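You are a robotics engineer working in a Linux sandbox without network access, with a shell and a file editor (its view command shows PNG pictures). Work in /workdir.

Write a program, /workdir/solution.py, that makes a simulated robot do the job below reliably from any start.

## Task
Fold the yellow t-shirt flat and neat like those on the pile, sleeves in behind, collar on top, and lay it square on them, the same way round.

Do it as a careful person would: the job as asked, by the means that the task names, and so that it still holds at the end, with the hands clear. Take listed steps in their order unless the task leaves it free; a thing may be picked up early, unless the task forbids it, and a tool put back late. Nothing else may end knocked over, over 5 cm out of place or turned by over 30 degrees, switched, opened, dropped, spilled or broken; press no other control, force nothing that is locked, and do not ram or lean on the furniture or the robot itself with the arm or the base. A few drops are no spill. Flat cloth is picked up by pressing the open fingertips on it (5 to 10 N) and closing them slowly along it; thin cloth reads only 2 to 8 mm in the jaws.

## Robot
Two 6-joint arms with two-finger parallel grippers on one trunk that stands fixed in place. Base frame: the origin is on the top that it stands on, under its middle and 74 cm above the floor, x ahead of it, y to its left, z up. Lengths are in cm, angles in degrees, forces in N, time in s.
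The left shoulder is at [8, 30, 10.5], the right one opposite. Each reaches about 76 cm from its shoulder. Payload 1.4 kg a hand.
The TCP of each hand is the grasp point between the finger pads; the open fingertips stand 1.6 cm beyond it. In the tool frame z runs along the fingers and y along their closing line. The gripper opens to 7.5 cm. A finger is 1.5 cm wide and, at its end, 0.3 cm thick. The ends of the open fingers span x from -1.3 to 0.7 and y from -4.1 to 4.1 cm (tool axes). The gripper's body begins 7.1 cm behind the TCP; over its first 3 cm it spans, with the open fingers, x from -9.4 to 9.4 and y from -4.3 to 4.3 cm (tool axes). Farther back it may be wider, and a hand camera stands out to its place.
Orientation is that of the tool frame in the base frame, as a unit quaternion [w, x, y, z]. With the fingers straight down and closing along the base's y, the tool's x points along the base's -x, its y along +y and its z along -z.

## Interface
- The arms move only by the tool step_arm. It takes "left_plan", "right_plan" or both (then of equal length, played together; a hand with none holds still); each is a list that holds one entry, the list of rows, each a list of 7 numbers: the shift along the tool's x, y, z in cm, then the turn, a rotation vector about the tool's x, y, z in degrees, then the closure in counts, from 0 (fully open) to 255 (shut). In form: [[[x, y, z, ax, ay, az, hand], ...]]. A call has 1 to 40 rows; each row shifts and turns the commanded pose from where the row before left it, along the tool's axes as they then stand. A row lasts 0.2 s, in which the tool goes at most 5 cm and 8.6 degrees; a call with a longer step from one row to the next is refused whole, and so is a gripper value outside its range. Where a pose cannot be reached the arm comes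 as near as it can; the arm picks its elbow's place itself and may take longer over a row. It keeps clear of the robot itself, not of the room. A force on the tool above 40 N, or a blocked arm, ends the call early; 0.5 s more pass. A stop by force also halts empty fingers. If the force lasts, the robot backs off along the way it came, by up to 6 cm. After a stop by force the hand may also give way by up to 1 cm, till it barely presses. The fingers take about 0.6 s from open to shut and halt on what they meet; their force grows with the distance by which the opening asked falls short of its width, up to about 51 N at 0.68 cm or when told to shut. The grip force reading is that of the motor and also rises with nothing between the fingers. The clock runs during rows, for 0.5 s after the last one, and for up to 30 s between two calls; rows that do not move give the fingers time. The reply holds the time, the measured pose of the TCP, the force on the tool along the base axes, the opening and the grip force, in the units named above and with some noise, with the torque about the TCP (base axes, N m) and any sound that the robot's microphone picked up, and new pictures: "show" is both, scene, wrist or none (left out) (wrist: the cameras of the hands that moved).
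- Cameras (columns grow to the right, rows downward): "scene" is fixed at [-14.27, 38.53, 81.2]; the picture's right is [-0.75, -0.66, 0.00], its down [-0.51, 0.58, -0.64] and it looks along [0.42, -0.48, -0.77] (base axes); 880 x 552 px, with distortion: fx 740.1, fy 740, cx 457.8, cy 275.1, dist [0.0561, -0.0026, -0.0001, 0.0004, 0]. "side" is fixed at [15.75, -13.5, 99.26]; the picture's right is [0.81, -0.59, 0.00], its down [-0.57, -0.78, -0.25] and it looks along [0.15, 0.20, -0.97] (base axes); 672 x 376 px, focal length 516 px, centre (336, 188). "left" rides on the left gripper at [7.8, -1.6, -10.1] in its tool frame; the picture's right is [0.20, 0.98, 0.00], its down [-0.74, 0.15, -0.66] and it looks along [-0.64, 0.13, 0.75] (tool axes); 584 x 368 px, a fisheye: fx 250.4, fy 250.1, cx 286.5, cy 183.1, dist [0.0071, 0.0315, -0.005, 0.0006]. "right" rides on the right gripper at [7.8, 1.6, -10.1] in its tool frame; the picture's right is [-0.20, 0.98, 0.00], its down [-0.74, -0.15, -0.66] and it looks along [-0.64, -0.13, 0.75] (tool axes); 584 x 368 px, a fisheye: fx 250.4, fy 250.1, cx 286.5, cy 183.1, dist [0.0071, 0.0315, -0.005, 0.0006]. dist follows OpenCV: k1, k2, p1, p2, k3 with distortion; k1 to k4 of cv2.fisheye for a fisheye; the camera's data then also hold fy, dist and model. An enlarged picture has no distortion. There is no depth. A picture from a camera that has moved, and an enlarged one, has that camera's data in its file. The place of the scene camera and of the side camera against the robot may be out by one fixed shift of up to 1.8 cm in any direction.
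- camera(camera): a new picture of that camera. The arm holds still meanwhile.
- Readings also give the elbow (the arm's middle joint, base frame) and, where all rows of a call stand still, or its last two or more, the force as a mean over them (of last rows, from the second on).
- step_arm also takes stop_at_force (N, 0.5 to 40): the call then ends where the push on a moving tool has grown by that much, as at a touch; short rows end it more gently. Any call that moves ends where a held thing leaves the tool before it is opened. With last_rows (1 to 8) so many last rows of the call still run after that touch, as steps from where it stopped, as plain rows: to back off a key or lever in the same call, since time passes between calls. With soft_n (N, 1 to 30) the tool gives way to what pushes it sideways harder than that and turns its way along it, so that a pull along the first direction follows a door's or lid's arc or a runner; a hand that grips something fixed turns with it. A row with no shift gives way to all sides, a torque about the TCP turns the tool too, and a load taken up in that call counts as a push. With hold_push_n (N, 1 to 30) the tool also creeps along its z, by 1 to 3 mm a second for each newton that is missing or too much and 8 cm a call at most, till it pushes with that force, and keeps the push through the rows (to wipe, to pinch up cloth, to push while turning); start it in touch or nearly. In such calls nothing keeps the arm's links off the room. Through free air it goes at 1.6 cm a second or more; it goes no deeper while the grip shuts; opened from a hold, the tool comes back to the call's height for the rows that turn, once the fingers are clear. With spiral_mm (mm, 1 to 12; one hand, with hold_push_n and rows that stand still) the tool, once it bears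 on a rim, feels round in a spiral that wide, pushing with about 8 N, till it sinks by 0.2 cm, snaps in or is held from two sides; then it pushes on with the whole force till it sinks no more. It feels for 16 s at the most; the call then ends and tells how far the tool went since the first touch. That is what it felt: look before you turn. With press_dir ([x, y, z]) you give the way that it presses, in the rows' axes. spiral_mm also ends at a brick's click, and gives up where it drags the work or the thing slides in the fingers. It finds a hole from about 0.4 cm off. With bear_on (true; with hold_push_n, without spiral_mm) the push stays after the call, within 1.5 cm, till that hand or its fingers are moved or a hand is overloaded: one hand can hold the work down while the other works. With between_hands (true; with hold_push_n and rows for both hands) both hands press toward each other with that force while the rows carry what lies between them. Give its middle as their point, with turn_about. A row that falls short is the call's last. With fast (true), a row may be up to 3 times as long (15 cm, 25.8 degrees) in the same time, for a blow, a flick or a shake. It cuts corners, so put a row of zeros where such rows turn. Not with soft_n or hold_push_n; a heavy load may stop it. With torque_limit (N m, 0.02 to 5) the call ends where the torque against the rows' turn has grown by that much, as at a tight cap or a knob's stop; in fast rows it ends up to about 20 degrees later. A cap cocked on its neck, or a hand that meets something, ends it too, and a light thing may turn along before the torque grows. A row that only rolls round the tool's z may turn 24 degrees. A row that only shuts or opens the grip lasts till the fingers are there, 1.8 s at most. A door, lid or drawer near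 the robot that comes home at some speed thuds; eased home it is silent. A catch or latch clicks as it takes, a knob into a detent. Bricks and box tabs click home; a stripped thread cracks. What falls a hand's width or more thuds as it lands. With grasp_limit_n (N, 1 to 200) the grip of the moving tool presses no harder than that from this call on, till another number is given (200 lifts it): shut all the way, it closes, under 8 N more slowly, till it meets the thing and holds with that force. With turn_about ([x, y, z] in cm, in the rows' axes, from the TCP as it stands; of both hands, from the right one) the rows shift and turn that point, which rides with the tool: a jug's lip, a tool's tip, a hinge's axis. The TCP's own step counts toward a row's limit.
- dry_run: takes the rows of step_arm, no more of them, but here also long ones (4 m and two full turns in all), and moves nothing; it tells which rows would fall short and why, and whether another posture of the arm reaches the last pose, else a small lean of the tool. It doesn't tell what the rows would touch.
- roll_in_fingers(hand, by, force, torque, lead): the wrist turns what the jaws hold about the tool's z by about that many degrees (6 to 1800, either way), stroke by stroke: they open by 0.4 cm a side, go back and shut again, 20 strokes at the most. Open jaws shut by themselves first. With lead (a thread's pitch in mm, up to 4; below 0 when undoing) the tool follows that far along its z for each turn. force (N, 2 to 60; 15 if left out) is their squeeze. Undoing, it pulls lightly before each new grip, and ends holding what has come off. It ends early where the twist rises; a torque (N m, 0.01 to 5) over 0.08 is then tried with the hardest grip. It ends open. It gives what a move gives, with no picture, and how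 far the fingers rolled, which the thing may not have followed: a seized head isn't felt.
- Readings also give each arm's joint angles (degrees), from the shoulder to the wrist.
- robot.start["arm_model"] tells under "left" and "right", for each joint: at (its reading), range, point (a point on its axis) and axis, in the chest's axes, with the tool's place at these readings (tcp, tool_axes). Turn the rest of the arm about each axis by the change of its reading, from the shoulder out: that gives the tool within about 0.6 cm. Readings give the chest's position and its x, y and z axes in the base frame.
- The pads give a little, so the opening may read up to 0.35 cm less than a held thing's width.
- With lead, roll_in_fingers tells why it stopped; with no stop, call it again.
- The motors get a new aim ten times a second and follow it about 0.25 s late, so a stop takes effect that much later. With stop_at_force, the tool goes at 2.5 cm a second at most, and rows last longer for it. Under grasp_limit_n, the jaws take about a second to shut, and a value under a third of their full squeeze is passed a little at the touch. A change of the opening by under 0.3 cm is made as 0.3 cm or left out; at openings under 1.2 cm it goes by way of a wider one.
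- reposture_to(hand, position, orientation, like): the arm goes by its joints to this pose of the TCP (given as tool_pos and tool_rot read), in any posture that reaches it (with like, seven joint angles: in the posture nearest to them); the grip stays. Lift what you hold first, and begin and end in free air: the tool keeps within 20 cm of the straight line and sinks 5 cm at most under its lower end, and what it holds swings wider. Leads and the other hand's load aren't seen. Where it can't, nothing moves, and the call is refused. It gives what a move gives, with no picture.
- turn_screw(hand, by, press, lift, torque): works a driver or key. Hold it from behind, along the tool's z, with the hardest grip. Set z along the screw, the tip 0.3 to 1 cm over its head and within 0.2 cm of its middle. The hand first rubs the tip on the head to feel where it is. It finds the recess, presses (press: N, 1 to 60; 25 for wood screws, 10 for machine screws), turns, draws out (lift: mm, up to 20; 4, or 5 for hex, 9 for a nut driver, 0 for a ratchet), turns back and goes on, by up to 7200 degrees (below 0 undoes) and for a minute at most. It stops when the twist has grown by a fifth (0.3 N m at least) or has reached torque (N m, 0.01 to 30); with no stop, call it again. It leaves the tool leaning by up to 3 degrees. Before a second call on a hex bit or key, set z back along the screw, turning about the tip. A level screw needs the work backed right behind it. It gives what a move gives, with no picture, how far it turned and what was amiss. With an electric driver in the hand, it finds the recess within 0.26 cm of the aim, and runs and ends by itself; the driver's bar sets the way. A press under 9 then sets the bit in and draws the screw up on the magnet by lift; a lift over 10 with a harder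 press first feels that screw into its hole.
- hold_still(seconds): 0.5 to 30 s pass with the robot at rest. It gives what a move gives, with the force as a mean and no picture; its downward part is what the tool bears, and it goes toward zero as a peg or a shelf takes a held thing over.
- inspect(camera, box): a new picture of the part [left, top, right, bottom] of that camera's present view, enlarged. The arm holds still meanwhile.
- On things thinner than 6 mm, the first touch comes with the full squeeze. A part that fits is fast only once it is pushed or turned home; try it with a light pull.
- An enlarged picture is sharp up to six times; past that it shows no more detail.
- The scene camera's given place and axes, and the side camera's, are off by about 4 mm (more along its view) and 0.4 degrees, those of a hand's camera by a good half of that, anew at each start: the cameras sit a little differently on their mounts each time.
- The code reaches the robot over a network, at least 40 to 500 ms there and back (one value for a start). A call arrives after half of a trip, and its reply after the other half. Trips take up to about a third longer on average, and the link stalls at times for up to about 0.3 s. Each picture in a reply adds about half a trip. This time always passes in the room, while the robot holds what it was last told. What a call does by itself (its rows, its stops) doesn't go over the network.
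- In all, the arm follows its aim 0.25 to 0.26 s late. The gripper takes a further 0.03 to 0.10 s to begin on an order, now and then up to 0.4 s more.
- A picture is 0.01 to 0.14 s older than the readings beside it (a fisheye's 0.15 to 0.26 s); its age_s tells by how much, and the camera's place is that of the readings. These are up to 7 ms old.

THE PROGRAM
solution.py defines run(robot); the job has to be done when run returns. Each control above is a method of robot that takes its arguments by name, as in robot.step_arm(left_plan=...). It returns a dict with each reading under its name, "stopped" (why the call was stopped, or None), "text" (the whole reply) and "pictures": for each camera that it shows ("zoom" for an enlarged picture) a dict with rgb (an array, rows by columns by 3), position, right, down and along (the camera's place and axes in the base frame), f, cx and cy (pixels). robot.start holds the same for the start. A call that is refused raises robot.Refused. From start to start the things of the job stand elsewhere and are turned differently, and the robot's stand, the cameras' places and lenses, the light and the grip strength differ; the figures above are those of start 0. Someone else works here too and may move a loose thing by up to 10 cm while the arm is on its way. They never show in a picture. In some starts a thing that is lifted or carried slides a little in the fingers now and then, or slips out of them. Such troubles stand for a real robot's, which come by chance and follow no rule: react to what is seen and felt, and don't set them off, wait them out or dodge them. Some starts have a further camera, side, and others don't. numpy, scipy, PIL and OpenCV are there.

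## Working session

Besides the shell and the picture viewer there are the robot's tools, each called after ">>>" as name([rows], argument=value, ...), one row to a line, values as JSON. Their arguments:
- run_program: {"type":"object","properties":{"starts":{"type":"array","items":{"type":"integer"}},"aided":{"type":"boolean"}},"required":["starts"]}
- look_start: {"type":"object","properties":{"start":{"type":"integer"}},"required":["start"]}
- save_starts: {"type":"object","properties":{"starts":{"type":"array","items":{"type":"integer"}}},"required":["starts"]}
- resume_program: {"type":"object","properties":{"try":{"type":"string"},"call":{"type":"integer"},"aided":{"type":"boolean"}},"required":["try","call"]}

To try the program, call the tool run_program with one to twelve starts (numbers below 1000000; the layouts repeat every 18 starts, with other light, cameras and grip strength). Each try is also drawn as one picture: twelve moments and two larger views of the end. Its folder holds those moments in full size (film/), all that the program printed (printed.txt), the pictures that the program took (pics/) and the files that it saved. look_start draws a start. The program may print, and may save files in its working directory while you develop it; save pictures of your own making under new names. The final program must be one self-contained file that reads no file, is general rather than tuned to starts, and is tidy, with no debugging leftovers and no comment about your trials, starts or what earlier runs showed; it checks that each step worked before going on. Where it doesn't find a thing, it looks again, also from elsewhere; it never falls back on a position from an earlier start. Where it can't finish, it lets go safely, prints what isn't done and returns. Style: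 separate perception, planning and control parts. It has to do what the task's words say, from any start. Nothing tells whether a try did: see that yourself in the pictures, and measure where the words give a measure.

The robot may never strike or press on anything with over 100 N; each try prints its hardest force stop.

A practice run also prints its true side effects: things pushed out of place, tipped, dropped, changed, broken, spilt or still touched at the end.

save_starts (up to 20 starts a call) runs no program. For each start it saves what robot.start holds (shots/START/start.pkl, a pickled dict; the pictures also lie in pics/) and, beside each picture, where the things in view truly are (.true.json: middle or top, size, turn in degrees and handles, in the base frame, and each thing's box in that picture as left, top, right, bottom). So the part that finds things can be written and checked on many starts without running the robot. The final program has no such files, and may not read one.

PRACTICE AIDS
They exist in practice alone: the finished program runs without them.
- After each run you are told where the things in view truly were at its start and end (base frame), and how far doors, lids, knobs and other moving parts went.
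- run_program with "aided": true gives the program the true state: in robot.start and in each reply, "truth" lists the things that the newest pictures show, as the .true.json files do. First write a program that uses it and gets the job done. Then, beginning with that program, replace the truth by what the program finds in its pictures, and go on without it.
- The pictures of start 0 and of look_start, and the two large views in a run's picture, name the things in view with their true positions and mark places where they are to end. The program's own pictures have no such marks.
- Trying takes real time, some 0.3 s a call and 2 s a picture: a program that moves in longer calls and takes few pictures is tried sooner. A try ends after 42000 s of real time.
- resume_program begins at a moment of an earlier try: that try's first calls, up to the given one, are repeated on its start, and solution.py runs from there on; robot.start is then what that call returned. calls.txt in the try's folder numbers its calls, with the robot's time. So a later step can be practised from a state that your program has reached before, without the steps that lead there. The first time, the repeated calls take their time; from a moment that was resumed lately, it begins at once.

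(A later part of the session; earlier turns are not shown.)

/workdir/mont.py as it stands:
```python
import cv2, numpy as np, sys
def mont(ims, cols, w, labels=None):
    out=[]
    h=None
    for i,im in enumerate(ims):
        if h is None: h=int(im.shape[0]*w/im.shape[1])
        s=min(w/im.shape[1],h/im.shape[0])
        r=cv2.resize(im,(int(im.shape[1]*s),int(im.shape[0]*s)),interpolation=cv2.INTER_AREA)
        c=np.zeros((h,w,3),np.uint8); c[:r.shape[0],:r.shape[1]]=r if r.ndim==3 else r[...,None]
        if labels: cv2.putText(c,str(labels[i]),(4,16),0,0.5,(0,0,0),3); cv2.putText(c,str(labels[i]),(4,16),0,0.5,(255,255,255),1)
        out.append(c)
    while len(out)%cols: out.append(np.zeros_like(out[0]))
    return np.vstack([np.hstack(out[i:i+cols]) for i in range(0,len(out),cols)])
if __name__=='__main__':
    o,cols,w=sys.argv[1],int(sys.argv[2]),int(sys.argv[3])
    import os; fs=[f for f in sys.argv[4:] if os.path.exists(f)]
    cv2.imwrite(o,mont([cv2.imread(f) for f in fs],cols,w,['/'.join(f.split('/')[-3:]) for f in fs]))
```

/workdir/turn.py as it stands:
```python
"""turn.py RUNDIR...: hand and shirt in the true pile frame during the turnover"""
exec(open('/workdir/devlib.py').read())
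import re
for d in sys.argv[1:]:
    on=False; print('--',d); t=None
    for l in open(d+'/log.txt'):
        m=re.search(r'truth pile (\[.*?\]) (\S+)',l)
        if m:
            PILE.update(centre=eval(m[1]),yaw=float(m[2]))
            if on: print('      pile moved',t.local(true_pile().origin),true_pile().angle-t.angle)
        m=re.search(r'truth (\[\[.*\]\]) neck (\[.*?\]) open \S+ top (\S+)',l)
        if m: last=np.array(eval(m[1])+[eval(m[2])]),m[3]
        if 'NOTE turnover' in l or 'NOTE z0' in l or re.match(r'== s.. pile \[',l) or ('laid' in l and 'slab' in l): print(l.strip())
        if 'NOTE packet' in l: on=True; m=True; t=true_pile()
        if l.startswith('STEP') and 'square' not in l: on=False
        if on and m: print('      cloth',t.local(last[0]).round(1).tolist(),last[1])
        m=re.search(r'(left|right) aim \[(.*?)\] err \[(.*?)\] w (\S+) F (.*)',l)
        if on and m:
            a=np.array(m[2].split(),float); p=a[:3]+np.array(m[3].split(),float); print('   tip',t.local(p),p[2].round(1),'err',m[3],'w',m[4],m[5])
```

```bash
cd /workdir && python turn.py runs/040_start{72,74,77,83,99,75} runs/039_start{55,61} | cut -c1-150; grep -h -A0 "slab.*packet" runs/040_start{72,74,77,83,99,75}/log.txt runs/039_start{55,61}/log.txt; grep -h "NOTE edges" runs/040_start{72,74,77,83,99,75}/log.txt
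```

```text
-- runs/040_start72
== s03 pile [0.1 1.7] 0.6 []
== s31 pile [0.2 1.7] 0.4 []
NOTE turnover (1, 45, 0, np.float64(0.0))
      cloth [[2.4, -14.7], [2.6, -25.0], [8.1, -16.8], [10.4, -22.6], [0.5, -18.7]] 4.6
   tip [ 11.9 -29.8] 4.7 err 0.1 0.  0.6 w 7.51 [-0.4, 0.7, 1.4]
   tip [ 12.1 -30. ] 4.2 err  0.3 -0.2  0.7 w 7.51 [0.1, -0.1, 1.6]
   tip [ 12.1 -30. ] 3.6 err  0.3 -0.2  0.7 w 7.51 [-1.6, -0.4, 1.2]
   tip [ 12.1 -30.1] 3.0 err  0.3 -0.3  0.7 w 7.51 [-0.3, 0.1, 1.0]
   tip [ 12.1 -30. ] 2.6 err  0.3 -0.2  0.9 w 7.48 [0.3, -1.6, 4.2]
   tip [ 12.1 -30. ] 2.6 err  0.3 -0.2  1.5 w 7.48 [1.2, -3.0, 8.3]
NOTE z0 0.054611797318337374
   tip [ 11.9 -23.1] 2.2 err 0.  0.3 0.2 w 0.82 [-1.6, 3.0, 0.4]
      cloth [[2.2, -14.3], [2.6, -24.0], [8.1, -15.9], [10.7, -21.6], [0.7, -18.4]] 6.2
      cloth [[2.2, -14.3], [2.6, -24.0], [8.1, -15.9], [10.7, -21.6], [0.7, -18.4]] 6.2
   tip [ 11.6 -10.9] 10.2 err  0.1  0.4 -0.1 w 0.82 [-1.9, -0.9, -2.0]
      cloth [[1.5, -13.3], [2.7, -14.4], [7.2, -14.1], [9.6, -11.3], [-0.2, -13.3]] 15.3
      cloth [[1.5, -13.3], [2.6, -14.5], [7.2, -14.1], [9.5, -11.5], [-0.2, -13.8]] 15.3
   tip [11.4  5.9] 6.4 err -0.1 -0.2  0.3 w 0.82 [-2.8, -4.7, -1.5]
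      cloth [[1.7, -4.1], [2.5, 2.7], [7.7, -2.3], [9.8, 4.4], [0.3, -0.7]] 11.4
      cloth [[1.6, -4.0], [2.5, 2.8], [7.7, -2.2], [9.9, 4.5], [0.3, -0.5]] 11.5
   tip [11.7 14.9] 13.0 err  0.2 -0.2  0.  w 3.03 [2.4, 3.4, 3.0]
      cloth [[1.6, -3.9], [1.7, 6.6], [7.7, -2.1], [10.0, 4.5], [0.2, -0.5]] 9.0
slab [12.8 54.4] 356.0 laid [-0.7  0.6] -1 P29 21.6x20.5 tp-2.3 sk0.7 ov0.7 f0.92 c-1.6
-- runs/040_start74
== s03 pile [-0.  1.] 0.2 []
== s22 pile [0. 1.] -0.0 []
NOTE turnover (1, 45, 0, np.float64(7.5))
      cloth [[10.4, -16.9], [10.7, -24.4], [16.9, -14.3], [17.3, -24.3], [7.8, -21.6]] 3.6
   tip [ 18.8 -29.8] 4.8 err -0.2 -0.3  0.7 w 7.49 [0.0, -0.5, 1.2]
   tip [ 18.8 -29.9] 4.2 err -0.2 -0.4  0.7 w 7.49 [-0.1, -1.0, 1.4]
   tip [ 18.8 -29.9] 3.6 err -0.2 -0.4  0.7 w 7.49 [-0.4, -0.5, 1.4]
   tip [ 18.9 -29.9] 3.0 err -0.1 -0.4  0.7 w 7.49 [-0.1, -0.2, 1.0]
   tip [ 18.9 -29.9] 2.8 err -0.1 -0.4  1.1 w 7.49 [-1.7, -2.6, 5.0]
   tip [ 18.9 -30. ] 2.8 err -0.1 -0.5  1.7 w 7.49 [-0.3, -3.8, 10.8]
NOTE z0 0.2831771315916492
   tip [ 18.9 -23. ] 2.2 err -0.2  0.2  0.2 w 0.9 [-1.5, 2.7, -0.3]
      cloth [[10.3, -15.9], [11.0, -23.0], [16.8, -13.1], [17.4, -22.9], [8.2, -20.9]] 5.9
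      cloth [[10.3, -15.9], [11.0, -23.0], [16.8, -13.1], [17.3, -22.9], [8.2, -20.9]] 5.9
   tip [ 10.3 -11.1] 10.5 err 0.  0.9 0.2 w 0.86 [-1.3, -1.1, -2.7]
      cloth [[1.8, -12.4], [2.8, -11.4], [8.5, -11.5], [8.8, -11.5], [-0.5, -12.1]] 15.7
      cloth [[1.9, -12.6], [2.9, -11.9], [8.5, -11.5], [8.8, -12.1], [-0.4, -12.7]] 15.7
   tip [11.2  4.1] 6.9 err -0.3 -0.5  0.7 w 0.82 [-2.9, -4.8, -1.3]
      cloth [[3.1, -3.2], [3.7, 3.7], [9.6, -5.2], [9.9, 3.6], [0.8, 0.2]] 12.4
      cloth [[3.1, -3.1], [3.7, 3.8], [9.6, -5.2], [9.9, 3.7], [0.8, 0.3]] 12.4
   tip [11.2 13.6] 12.8 err -0.2 -0.  -0.2 w 3.04 [1.8, 3.1, 1.1]
      cloth [[3.1, -2.2], [4.0, 6.1], [9.6, -4.6], [10.2, 4.9], [0.9, 1.3]] 8.6
slab [11.4 60.1] -11.7 laid [-0.4  1. ] -1 P37 22.8x20.2 tp-0.0 sk0.5 ov0.6 f0.88 c-1.2
-- runs/040_start77
== s02 pile [-1.9  1.6] 4.1 []
== s30 pile [-2.1  1.7] 4.4 []
NOTE turnover (1, 45, -10, np.float64(7.5))
      cloth [[11.5, -14.5], [11.9, -25.4], [16.9, -15.8], [17.2, -24.5], [8.7, -18.7]] 4.0
   tip [ 20.1 -28.6] 4.9 err  0.3 -0.1  0.8 w 7.5 [-0.6, -0.3, 1.8]
   tip [ 20.  -28.5] 4.2 err  0.2 -0.   0.7 w 7.5 [-0.2, -0.9, 1.3]
   tip [ 20.1 -28.5] 3.6 err  0.3 -0.   0.7 w 7.5 [-0.4, 0.8, 0.3]
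      cloth [[11.5, -14.5], [11.8, -25.4], [16.9, -15.8], [17.2, -24.5], [8.7, -18.7]] 4.1
   tip [ 20.1 -28.6] 3.1 err  0.3 -0.1  0.8 w 7.5 [-0.5, -0.2, 1.2]
      cloth [[11.5, -14.5], [11.9, -25.4], [16.9, -15.8], [17.2, -24.5], [8.7, -18.7]] 4.1
   tip [ 20.1 -28.5] 2.5 err  0.3 -0.   0.8 w 7.49 [0.8, -2.0, 4.1]
   tip [ 20.1 -28.5] 2.5 err  0.3 -0.   1.4 w 7.49 [1.2, -2.9, 8.1]
NOTE z0 -0.013554781129922311
   tip [ 19.1 -21.9] 2.4 err 0.2 0.4 0.4 w 0.88 [-1.5, 2.2, 0.3]
      cloth [[11.0, -12.6], [12.0, -23.4], [16.5, -13.6], [17.4, -21.8], [8.6, -16.9]] 6.1
   tip [  9.  -11.4] 10.7 err -0.1  0.1  0.4 w 0.8 [-1.3, -2.1, -2.1]
      cloth [[3.4, -11.7], [3.4, -14.2], [8.6, -13.7], [8.3, -12.1], [0.3, -14.0]] 15.3
      cloth [[3.4, -11.7], [3.4, -14.2], [8.6, -13.7], [8.3, -12.2], [0.3, -14.0]] 15.2
   tip [8.7 5.1] 7.1 err -0.1 -0.4  1.  w 0.78 [-0.6, -5.2, -0.5]
      cloth [[3.3, -4.5], [3.2, 2.7], [8.5, -3.3], [8.5, 4.3], [0.3, -2.3]] 11.7
      cloth [[3.3, -4.5], [3.2, 2.7], [8.5, -3.3], [8.5, 4.3], [0.3, -2.3]] 11.7
   tip [ 9.6 14.6] 12.8 err  0.  -0.  -0.2 w 3.02 [-0.3, 0.2, -0.4]
      cloth [[3.3, -4.5], [2.7, 7.2], [8.5, -3.4], [8.6, 5.8], [0.2, -2.4]] 8.1
slab [ 4.1 59.3] 359.6 laid [-1.   0.8] 3 P34 22.2x19.5 tp-3.3 sk-0.7 ov0.8 f0.91 c-2.8
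-- runs/040_start83
== s02 pile [-0.3  0.5] -0.5 []
== s17 pile [-0.3  0.5] -0.1 []
NOTE turnover (1, 30, 10, np.float64(0.0))
      cloth [[1.7, -17.4], [2.8, -24.5], [9.9, -16.2], [7.3, -24.1], [0.3, -21.4]] 4.4
   tip [ 10.6 -30.1] 3.5 err -0.4 -0.1  0.2 w 7.5 [-1.4, 4.0, 0.0]
   tip [ 10.6 -30.1] 3.3 err -0.4 -0.1  0.6 w 7.5 [-2.4, 2.4, 0.9]
   tip [ 10.6 -29.9] 2.7 err -0.4  0.1  0.6 w 7.5 [-3.2, 4.8, -0.3]
   tip [ 10.6 -30. ] 2.7 err -0.4  0.   1.2 w 7.5 [-2.8, 4.0, 3.3]
   tip [ 10.6 -30. ] 2.7 err -0.4  0.   1.8 w 7.5 [-1.4, 0.9, 4.7]
NOTE z0 0.9638610149682654
   tip [ 11.3 -24. ] 2.4 err -0.2  0.3  0.4 w 0.87 [-1.1, 3.2, -0.4]
      cloth [[2.0, -16.5], [3.7, -22.4], [9.9, -15.1], [7.8, -22.9], [0.8, -20.5]] 6.4
   tip [ 11.3 -11.8] 10.4 err 0.1 0.7 0.1 w 0.87 [1.5, -1.3, 1.7]
      cloth [[2.1, -14.7], [4.3, -10.2], [10.3, -13.9], [8.1, -12.7], [1.0, -12.9]] 15.5
      cloth [[2.1, -15.0], [4.2, -10.4], [10.2, -14.0], [7.9, -13.1], [1.0, -13.3]] 15.4
   tip [11.2  4.3] 6.6 err -0.1 -0.3 -0.3 w 0.84 [-1.9, -3.5, -0.6]
      pile moved [-0.1  0. ] 1.0
      cloth [[2.7, -4.1], [5.2, 3.3], [11.3, -4.8], [8.7, 2.0], [1.8, -0.6]] 12.2
   tip [10.  13.2] 12.8 err  0.2 -0.4 -0.2 w 3.05 [-0.1, 0.9, -0.6]
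      cloth [[2.7, -4.1], [5.2, 3.3], [11.3, -4.8], [8.7, 2.0], [1.9, -0.5]] 9.6
slab [15.  33.3] 365.3 laid [ 0.4 -0.4] 4 P18 23.1x21.1 tp-0.7 sk2.7 ov1.3 f0.86 c-0.2
-- runs/040_start99
== s02 pile [1.3 0.5] -0.2 []
== s28 pile [1.1 0.5] 1.5 []
NOTE turnover (-1, 45, 10, np.float64(-19.5))
      cloth [[-14.8, -17.7], [-14.2, -26.9], [-9.2, -16.7], [-9.9, -25.9], [-18.7, -23.2]] 4.6
   tip [ -6.  -30.5] 4.0 err -0.5 -0.3 -0.1 w 7.49 [-2.5, -2.5, -0.2]
   tip [ -6.  -30.6] 3.6 err -0.5 -0.2  0.1 w 7.49 [-2.1, -0.8, -0.1]
   tip [ -6.1 -30.7] 3.2 err -0.4 -0.1  0.3 w 7.49 [-1.2, -0.3, 0.1]
   tip [ -6.2 -30.7] 2.9 err -0.3 -0.1  0.6 w 7.49 [-0.1, 0.3, 3.5]
   tip [ -6.2 -30.7] 2.9 err -0.3 -0.1  1.2 w 7.46 [0.7, 2.6, 9.7]
   tip [ -6.3 -30.8] 2.9 err -0.2 -0.   1.8 w 7.46 [1.6, 4.8, 12.7]
NOTE z0 0.39801330526361706
   tip [ -5.9 -23.8] 2.0 err -0.4 -0.7  0.  w 0.86 [-0.7, -1.8, 0.2]
      cloth [[-14.4, -15.9], [-14.1, -24.4], [-8.8, -14.9], [-9.9, -23.3], [-18.3, -21.3]] 5.7
   tip [ 15.  -10.2] 11.0 err  0.2 -0.2  0.  w 0.81 [1.8, -0.8, 1.2]
      cloth [[6.4, -12.8], [6.8, -9.5], [11.4, -13.5], [11.2, -10.3], [5.0, -10.0]] 16.0
      cloth [[6.5, -12.8], [6.7, -9.6], [11.5, -13.5], [11.2, -10.3], [5.0, -10.0]] 16.0
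   tip [13.   4.2] 6.6 err -0.3  0.2  0.3 w 0.78 [-0.7, 4.6, 0.0]
      cloth [[4.2, -3.4], [4.3, 4.2], [10.0, -4.6], [8.6, 3.5], [2.4, -3.2]] 12.4
      cloth [[4.2, -3.4], [4.3, 4.2], [10.0, -4.6], [8.6, 3.5], [2.4, -3.2]] 12.4
   tip [11.2 13.4] 12.6 err -0.3 -0.  -0.4 w 3.04 [-0.3, -1.0, -0.5]
      cloth [[4.1, -3.5], [4.3, 5.9], [10.0, -4.8], [8.5, 3.5], [2.1, -2.4]] 9.0
slab [ 18.9 -54.5] 185.5 laid [-0.9 -0. ] -1 P33 23.3x20.8 tp-0.8 sk3.0 ov1.5 f0.87 c-2.8
-- runs/040_start75
== s02 pile [-0.   1.1] 5.0 []
== s03 pile [0.1 1.1] 5.3 []
== s18 pile [-0.   1.1] 5.1 []
== s19 pile [0.1 1. ] 5.5 []
NOTE turnover (1, 45, 20, np.float64(-3.0))
      cloth [[2.4, -17.4], [2.9, -26.6], [7.2, -15.7], [7.2, -23.8], [-0.5, -21.9]] 3.6
   tip [ 11.2 -30. ] 4.5 err 0.1 0.2 0.4 w 7.5 [-4.2, 2.3, -0.1]
   tip [ 11.3 -30.2] 3.9 err 0.2 0.1 0.4 w 7.5 [-4.6, 2.0, 0.6]
   tip [ 11.2 -30. ] 3.7 err 0.1 0.2 0.8 w 7.5 [-1.5, 1.2, 0.7]
   tip [ 11.3 -30.2] 2.9 err 0.2 0.1 0.6 w 7.5 [-3.1, 1.7, 1.0]
   tip [ 11.4 -30.2] 2.9 err 0.3 0.1 1.2 w 7.48 [-4.1, 1.6, 2.9]
   tip [ 11.4 -30.2] 2.9 err 0.3 0.1 1.8 w 7.48 [-1.9, 0.7, 4.9]
NOTE z0 0.3834372086548055
   tip [ 11.1 -23.4] 2.3 err -0.3  0.3  0.3 w 0.81 [-3.8, 2.6, 0.1]
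      cloth [[2.7, -17.8], [4.2, -26.1], [7.4, -15.8], [7.7, -23.3], [0.2, -22.3]] 6.2
   tip [ 13.6 -10.9] 9.4 err -0.6  0.7 -0.9 w 0.76 [0.9, -0.3, -2.4]
      cloth [[4.6, -11.8], [6.6, -12.7], [9.2, -14.0], [9.9, -11.2], [2.6, -12.8]] 14.8
      cloth [[4.5, -12.3], [6.4, -13.1], [9.2, -14.2], [9.8, -11.7], [2.6, -13.4]] 14.8
   tip [11.9  4.7] 6.7 err  0.3 -0.3  0.4 w 0.76 [0.0, -5.6, 0.0]
      pile moved [0.  0.1] 0.0
      cloth [[3.8, -2.8], [4.0, 5.1], [9.0, -3.5], [8.4, 3.5], [1.1, 0.7]] 12.4
      cloth [[3.7, -2.8], [4.1, 5.2], [8.9, -3.5], [8.4, 3.6], [1.1, 0.8]] 12.4
   tip [ 7.7 13.2] 12.7 err  0.3 -0.4 -0.3 w 2.97 [-0.1, -0.7, -1.1]
      cloth [[3.7, -2.8], [3.7, 7.5], [8.9, -3.5], [8.2, 3.8], [1.1, 0.8]] 8.6
slab [14.  49.5] 28.8 laid [-0.7  1.5] -2 P11 22.8x21.8 tp0.5 sk-1.0 ov0.7 f0.83 c0.2
-- runs/039_start55
== s02 pile [-0.2  0.8] 1.9 []
== s18 pile [-0.1  0.8] 2.1 []
NOTE turnover (1, 40, 30, np.float64(0.0))
      cloth [[3.6, -16.3], [3.9, -27.0], [11.2, -17.8], [9.2, -24.4], [1.4, -21.4]] 4.3
   tip [  8.1 -30.3] 4.5 err 0.1 0.1 0.7 w 7.49 [-0.9, 2.3, -0.5]
   tip [  8.1 -30.4] 3.7 err 0.1 0.  0.5 w 7.49 [-1.9, 4.0, 0.0]
   tip [  8.  -30.3] 3.3 err 0.  0.1 0.7 w 7.49 [-2.7, 4.3, 0.1]
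   tip [  8.  -30.3] 3.3 err 0.  0.1 1.3 w 7.49 [-0.8, 3.5, 2.9]
   tip [  8.1 -30.4] 3.3 err  0.1 -0.   1.9 w 7.47 [-1.4, 3.1, 5.2]
NOTE z0 1.0854902793929513
   tip [ 13.2 -23.7] 2.5 err -0.1  0.6  0.5 w 0.77 [-1.5, 3.5, 0.7]
      cloth [[4.6, -15.0], [6.1, -24.1], [12.3, -15.8], [10.8, -22.6], [3.0, -20.3]] 6.0
      cloth [[4.6, -15.0], [6.1, -24.1], [12.2, -15.8], [10.8, -22.6], [3.0, -20.3]] 6.0
   tip [ 12.6 -11.3] 10.2 err -0.   0.8 -0.1 w 0.75 [1.8, -1.0, 0.9]
      cloth [[4.4, -13.8], [5.7, -12.1], [12.3, -14.1], [10.4, -12.4], [2.9, -13.3]] 15.0
      cloth [[4.4, -13.8], [5.7, -12.4], [12.3, -14.2], [10.5, -12.7], [2.8, -13.6]] 15.0
   tip [11.8  5. ] 5.6 err -0.1 -0.3 -0.2 w 0.74 [0.4, -3.7, 0.7]
      pile moved [-0.1  1.3] 0.0
      cloth [[4.5, -5.3], [5.1, 5.7], [12.0, -3.5], [10.3, 2.6], [2.8, -0.1]] 10.5
   tip [ 6.5 13.4] 13.0 err  0.2 -0.6 -0.  w 2.99 [-0.8, -0.9, -1.1]
      pile moved [-0.1  1.4] 0.0
      cloth [[4.5, -5.3], [5.1, 6.0], [12.0, -3.5], [10.3, 2.6], [2.8, -0.1]] 8.5
   tip [21.3  9.5] 25.8 err  0.2 -0.  -0.2 w 0.0 [-0.5, -0.6, -1.7]
slab [19.  37.5] 363.9 laid [1.2 0.2] -5 P34 22.5x21.0 tp-1.7 sk0.4 ov0.6 f0.90 c-1.8
   tip [ 10.8 -15.4] 28.4 err  0.5 -0.3  0.4 w 4.54 [1.4, -0.2, 2.1]
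   tip [  5.3 -58.7] 27.9 err  0.3  0.1 -0.1 w 4.46 [-1.2, 0.9, -0.9]
-- runs/039_start61
== s02 pile [-0.4  1.2] 4.0 []
== s16 pile [-0.4  1.3] 4.1 []
NOTE turnover (1, 45, -10, np.float64(16.5))
      cloth [[20.3, -13.4], [20.7, -23.8], [26.1, -14.7], [27.7, -22.5], [18.6, -16.6]] 3.9
   tip [ 31.6 -27.8] 4.2 err -0.  -0.   0.1 w 7.5 [-2.5, 3.2, 0.0]
   tip [ 31.5 -27.7] 3.7 err -0.1  0.1  0.2 w 7.5 [-1.9, 2.7, -0.3]
   tip [ 31.6 -27.9] 2.9 err -0.  -0.1 -0.  w 7.5 [-1.7, 1.4, 0.2]
   tip [ 31.6 -27.9] 2.8 err  0.  -0.1  0.5 w 7.48 [-1.6, 0.9, 2.9]
   tip [ 31.7 -27.8] 2.7 err  0.1 -0.1  1.  w 7.48 [-0.9, -0.7, 6.7]
   tip [ 31.7 -28. ] 2.7 err  0.  -0.2  1.6 w 7.47 [-0.2, -2.7, 9.1]
NOTE z0 0.2134666716551064
   tip [ 29.4 -21.3] 2.1 err 0.1 0.3 0.1 w 0.76 [-0.6, 2.9, -0.3]
      cloth [[20.2, -12.7], [21.4, -22.8], [26.1, -13.4], [27.9, -20.2], [18.7, -16.1]] 5.9
      cloth [[20.2, -12.7], [21.4, -22.8], [26.1, -13.4], [27.9, -20.3], [18.7, -16.1]] 5.9
   tip [ 8.9 -7.6] 10.3 err  0.6  0.1 -0.  w 0.73 [0.5, -0.4, 0.2]
      cloth [[13.5, -12.4], [3.6, -11.6], [12.9, -11.2], [7.2, -7.9], [13.9, -15.0]] 15.1
      cloth [[13.5, -12.4], [3.5, -11.4], [12.9, -11.1], [7.2, -7.7], [13.9, -15.0]] 15.1
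   tip [10.3  4.8] 6.1 err -0.4 -0.6  0.3 w 0.73 [-0.8, -4.0, 0.3]
      cloth [[8.0, -8.2], [2.8, 2.7], [10.5, -3.6], [8.8, 4.2], [6.1, -7.8]] 10.5
   tip [11.4 14.3] 12.9 err -0.1 -0.2 -0.1 w 2.98 [1.7, 3.1, 2.1]
      cloth [[7.9, -8.3], [2.8, 3.7], [10.5, -3.7], [9.0, 4.1], [5.5, -7.1]] 9.0
   tip [23.8  4.3] 28.8 err -0.3 -0.2  0.2 w 0.0 [1.4, 0.4, 3.0]
slab [ 5.2 51.4] 359.3 laid [ 1.3 -0.1] 20 P30 20.3x20.6 tp-4.0 sk-1.4 ov1.3 f0.89 c2.2
   tip [ 38.1 -18.8] 28.0 err 0.2 0.2 0.  w 4.46 [-1.4, 1.1, -2.8]
   tip [ 56.6 -59.4] 27.3 err -0.2 -0.4 -0.7 w 4.49 [-0.8, -0.6, -2.0]
   slab [35.1 22.8] -106.8 packet 21.5x19.9 tp-1.5 sk0.4 ov0.3 f0.96 c0.8
--
   slab [ 36.6 -23.1] 109.2 packet 22.1x18.3 tp0.4 sk0.4 ov0.2 f0.96 c-0.6
--
   slab [36.2 22.1] -111.3 packet 21.8x18.7 tp-1.7 sk-0.1 ov0.4 f0.95 c0.4
--
   slab [ 36.2 -22. ] 112.3 packet 21.1x19.1 tp-2.3 sk-1.4 ov0.5 f0.94 c-0.8
--
   slab [ 37.1 -21.9] 107.1 packet 22.8x18.8 tp0.1 sk0.1 ov0.2 f0.95 c-0.8
--
   slab [ 34.5 -23.3] 103.9 packet 21.9x19.1 tp0.0 sk-0.9 ov0.4 f0.95 c-0.8
--
   slab [ 36.4 -22.8] 112.4 packet 21.8x19.8 tp-1.5 sk0.2 ov0.3 f0.94 c-0.2
--
   slab [35.9 23.5] -103.4 packet 21.7x19.5 tp-0.0 sk-0.6 ov0.3 f0.96 c1.2
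NOTE edges [-0.2 -0.5 -0.7  2.2] flaw 0.9
NOTE edges [-0.5  0.1  0.2  1.7] flaw 0.77
NOTE edges [-0.8 -0.6 -0.2  1.4] flaw 1.0
NOTE edges [-0.1 -2.   1.   1.5] flaw 0.94
NOTE edges [-1.2 -1.2  1.   1.1] flaw 1.0
NOTE edges [-0.5 -0.4 -0.2  3.4] flaw 1.35
```

```bash
cd /workdir && ls runs/040_start74 | head -80; ls runs/040_start74/film; for s in 72 74 77 83 99 75 79; do ls runs/040_start$s/h*.jpg | head -5; done | tr '\n' ' ' > tmp/l.txt; python mont.py tmp/a.jpg 5 380 $(cat tmp/l.txt)
```

```text
calls.txt
film
film.png
h01.jpg
h02.jpg
h03.jpg
h04.jpg
h05.jpg
log.txt
pics
printed.txt
s01.jpg
s01.npz
s02.jpg
s02.npz
s03.jpg
s03.npz
s04.jpg
s04.npz
s05.jpg
s05.npz
s06.jpg
s06.npz
s07.jpg
s07.npz
s08.jpg
s08.npz
s09.jpg
s09.npz
s10.jpg
s10.npz
s11.jpg
s11.npz
s12.jpg
s12.npz
s13.jpg
s13.npz
s14.jpg
s14.npz
s15.jpg
s15.npz
s16.jpg
s16.npz
s17.jpg
s17.npz
s18.jpg
s18.npz
s19.jpg
s19.npz
s20.jpg
s20.npz
s21.jpg
s21.npz
s22.jpg
s22.npz
s23.jpg
s23.npz
s24.jpg
s24.npz
s25.jpg
s25.npz
solution.py
00_0s.png
01_13s.png
02_36s.png
03_53s.png
04_74s.png
05_98s.png
06_132s.png
07_162s.png
08_191s.png
09_217s.png
10_270s.png
11_326s.png
```

View /workdir/tmp/a.jpg

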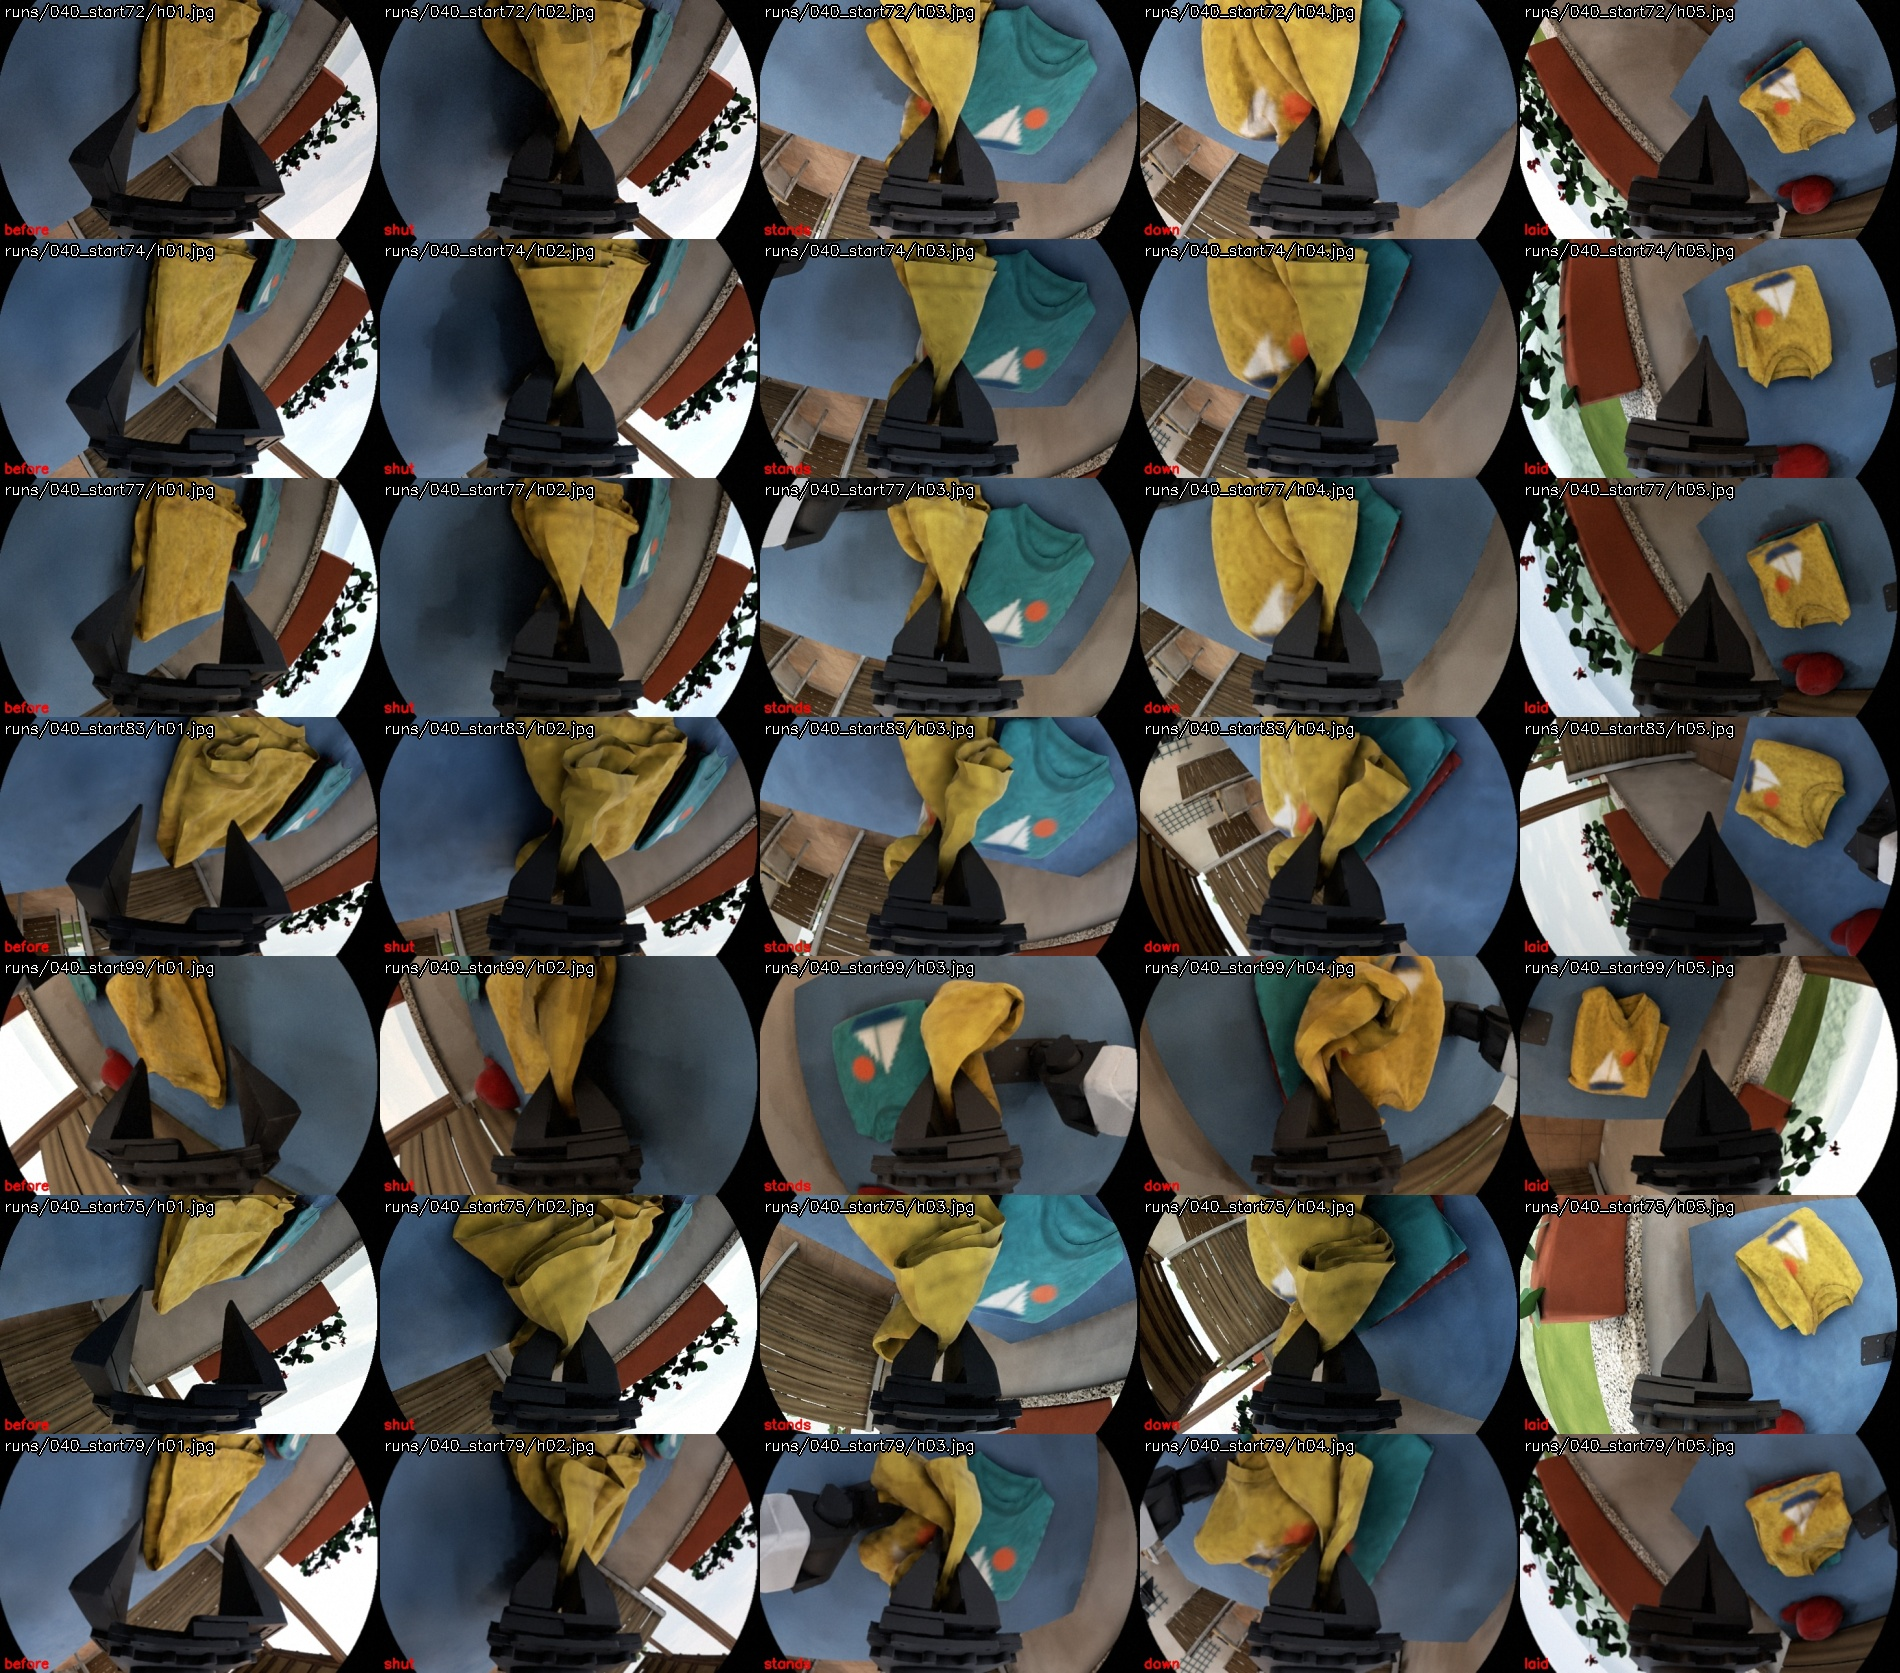

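View /workdir/runs/040_start74/film.png

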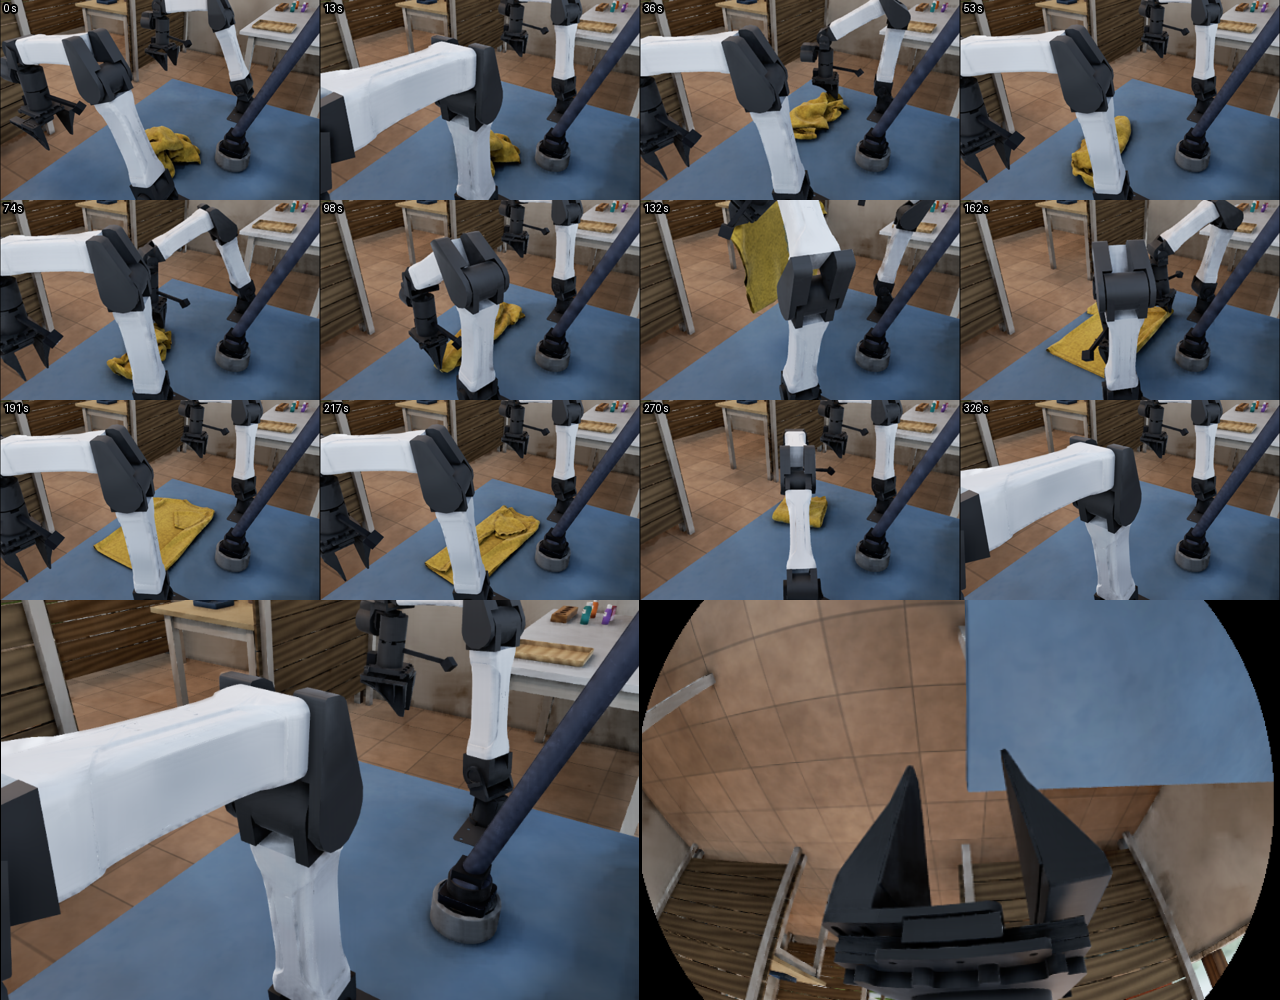

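```bash
cd /workdir && cat tmp/t3.py; time python tmp/t3.py; cat devlib.py
```

```text
exec(open('devlib.py').read())
for i in range(18):
    pile,site,P=layout(i); t0=time.time(); T=plan_turnover(P,pile)
    if not T: print(i,None); continue
    b=T.berth(pile); c,a1,a2=T.arc(b); aims=a1+a2; d=heading(pile.angle+90*T.way)
    print(i,site.front,T.roll,T.slant,T.skew,T.offset,round(T.cost(pile)),round(c),[int(np.array(a.lean)@d) for a in aims],[round(float(pile.local(a.pos)[1]*T.way)) for a in aims[:6]],[int(v) for v in orient(P.chains[T.hand],np.array([a.vector() for a in aims]))[1]],[int(a.yaw) for a in T.scoop(b)[:1]+aims[1::4]],round(time.time()-t0,1))
0 50.5 1 45 0 0.0 1 5 [46, -10, -4, -4, -14, -14, -14, -19, -14, -4, 4] [-21, -17, -16, -13, -9, -4] [0, 0, 0, 0, 0, 0, 0, 3, 1, 0, 0] [-3, -2, -3, -3] 6.0
1 49.5 1 40 30 0.0 14 0 [19, 9, 9, -4, -18, -31, -44, -53, -53, -40, -22] [-21, -16, -16, -13, -8, -3] [0, 0, 0, 0, 0, 0, 0, 0, 0, 3, 0] [-4, 4, 16, 19] 6.1
2 44.75 1 45 0 7.5 35 6 [1, 10, 9, -4, -10, -10, -14, -14, -10, 0, 10] [-21, -16, -16, -13, -9, -4] [0, 0, 0, 0, 0, 0, 3, 3, 0, 0, 0] [-11, -11, -11, -11] 5.8
3 44.5 1 45 20 0.0 6 2 [21, 9, 9, -4, -19, -33, -42, -42, -38, -23, -9] [-21, -17, -16, -13, -9, -4] [0, 0, 0, 0, 0, 0, 0, 3, 1, 0, 0] [16, 23, 31, 29] 6.3
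4 49.75 1 45 0 3.0 12 5 [32, -4, -9, -4, -14, -14, -19, -19, -14, -4, 4] [-21, -16, -15, -13, -8, -4] [0, 0, 0, 0, 0, 0, 3, 1, 0, 0, 0] [-29, -29, -28, -29] 6.1
5 45.0 1 45 -10 7.5 38 6 [1, 0, 9, 9, -4, -4, -9, -9, -9, 0, 9] [-21, -15, -14, -13, -8, -4] [0, 0, 3, 0, 0, 0, 0, 0, 1, 0, 0] [-3, -7, -8, -8] 5.9
6 51.0 1 45 10 0.0 3 3 [21, 9, 9, -4, -19, -29, -34, -34, -29, -19, -4] [-21, -16, -16, -13, -8, -3] [0, 0, 0, 0, 0, 0, 3, 3, 1, 1, 0] [16, 20, 23, 22] 6.0
7 44.75 1 45 0 19.5 78 8 [26, 0, -9, 4, 0, -10, -19, -19, -19, -10, 0] [-22, -14, -14, -9, -8, -4] [0, 0, 12, 0, 0, 0, 3, 0, 3, 0, 0] [-24, -24, -25, -25] 5.8
8 50.25 1 45 20 0.0 6 2 [21, 9, 9, -4, -19, -33, -47, -47, -42, -28, -14] [-21, -16, -16, -13, -8, -3] [0, 0, 0, 0, 0, 0, 0, 4, 3, 1, 0] [12, 19, 27, 26] 6.4
9 54.75 -1 45 10 -16.5 69 6 [51, 0, -4, 0, -4, -9, -14, -19, -14, -4, 4] [-22, -15, -14, -10, -8, -4] [0, 0, 16, 0, 0, 0, 0, 3, 0, 0, 0] [0, 5, 5, 5] 5.8
10 44.75 1 45 10 0.0 3 3 [21, 9, 9, -4, -19, -29, -34, -34, -29, -19, -4] [-21, -16, -16, -13, -8, -3] [0, 0, 0, 0, 0, 0, 3, 3, 1, 1, 0] [-1, 2, 5, 4] 6.6
11 44.75 1 35 20 0.0 16 2 [21, 9, 9, -4, -19, -33, -47, -57, -52, -38, -19] [-21, -16, -16, -13, -9, -4] [0, 0, 0, 0, 0, 0, 0, 12, 7, 4, 0] [-5, 0, 7, 8] 6.3
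12 45.5 1 45 0 1.5 11 6 [67, 4, 0, -4, -10, -10, -14, -14, -10, -4, 10] [-21, -16, -16, -13, -9, -4] [0, 0, 0, 0, 0, 0, 1, 1, 0, 1, 0] [9, 8, 8, 9] 6.5
13 49.75 1 30 30 0.0 24 1 [19, 9, 9, -4, -18, -31, -44, -53, -53, -49, -27] [-21, -16, -16, -13, -8, -3] [0, 0, 0, 0, 0, 0, 0, 0, 0, 0, 0] [11, 17, 29, 35] 6.7
14 49.5 1 45 10 0.0 3 4 [21, 24, 29, -4, -19, -24, -29, -29, -24, -14, -4] [-21, -16, -16, -13, -9, -4] [0, 0, 0, 0, 0, 0, 1, 1, 0, 0, 0] [8, 10, 15, 14] 6.4
15 44.75 1 45 10 0.0 3 3 [21, 9, 9, -4, -19, -29, -29, -29, -29, -19, -4] [-21, -16, -16, -13, -9, -4] [0, 0, 0, 0, 0, 0, 0, 0, 3, 3, 0] [4, 8, 11, 10] 6.0
16 49.5 1 40 20 0.0 11 2 [21, 9, 9, -4, -19, -33, -47, -47, -42, -28, -14] [-21, -17, -16, -13, -8, -4] [0, 0, 0, 0, 0, 0, 3, 4, 3, 0, 0] [-12, -6, 1, 0] 6.3
17 44.75 1 45 20 0.0 6 2 [21, 9, 9, -4, -19, -33, -38, -38, -33, -23, -9] [-21, -17, -16, -13, -9, -4] [0, 0, 0, 0, 0, 0, 1, 3, 1, 3, 0] [13, 20, 28, 26] 6.0
import json,cv2,pickle,glob,sys,os,time,numpy as np
for _f in sorted(glob.glob('/workdir/src/[a-d]_*.py')): exec(compile(open(_f).read(),_f,'exec'))
if os.path.exists('/workdir/src/dev.py'): exec(open('/workdir/src/dev.py').read())
from mont import mont
np.set_printoptions(precision=1,suppress=True,linewidth=200)
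def load(f):
    j=json.load(open(f[:-4]+'.json')); j['rgb']=cv2.imread(f)[...,::-1].copy(); return j
def shot(s): return pickle.load(open(f'/workdir/shots/{s}/start.pkl','rb'))
def truth(i):
    T=[json.load(open(f)) for f in glob.glob(f'/workdir/shots/{i}/pics/*.true.json')]
    return [t for j in T for t in (j if isinstance(j,list) else j.get('things',j))]
def layout(i):
    st=shot(i); t=[t for t in truth(i) if 'teal' in t['name']][0]
    a=t['yaw']-90; pile=Slab(np.array(t['centre'][:2])-FOLDED_LENGTH/2*heading(a),a)
    ch={h:Chain(h,st['arm_model'][h],np.array(st['chest position'])) for h in HANDS}
    f=f'/workdir/tmp/edges{i}.json'
    if not os.path.exists(f):
        class R: start=st
        arms=Arms(R); json.dump([float(v) for v in find_table(PlanView([View(st["pictures"][n],sh) for n,sh in Eyes(R,arms).shifts.items()],arms.balls(),0.0))],open(f,'w'))
    site=Site(json.load(open(f)),pile)
    return pile,site,Postures(ch,site)
real	1m52.280s
user	1m51.294s
sys	0m0.444s
```

```bash
cd /workdir && for s in 72 74 77 83 99 75 79; do f=$(grep -E "^== s.. laid" runs/040_start$s/log.txt | head -1 | cut -c4-6); echo runs/040_start$s/$f.jpg; done > tmp/l.txt;  for s in 55; do f=$(grep -E "^== s.. laid" runs/039_start$s/log.txt | head -1 | cut -c4-6); echo runs/039_start$s/$f.jpg; done >> tmp/l.txt; python mont.py tmp/a.jpg 4 480 $(cat tmp/l.txt); for s in 72 74 75 77 79 83 99; do echo $s $(grep "STEP carry" runs/040_start$s/log.txt | head -3 | tr '\n' ' '); done
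```

```text
72 STEP carry 374.2 STEP carry 388.9 STEP carry 399.1
74 STEP carry 261.9 STEP carry 278.8 STEP carry 290.8
75 STEP carry 187.2 STEP carry 203.8 STEP carry 214.4
77 STEP carry 390.0 STEP carry 403.1 STEP carry 413.1
79 STEP carry 183.3 STEP carry 199.6 STEP carry 210.5
83 STEP carry 178.8 STEP carry 195.4 STEP carry 205.2
99 STEP carry 391.7 STEP carry 406.1 STEP carry 418.1
```

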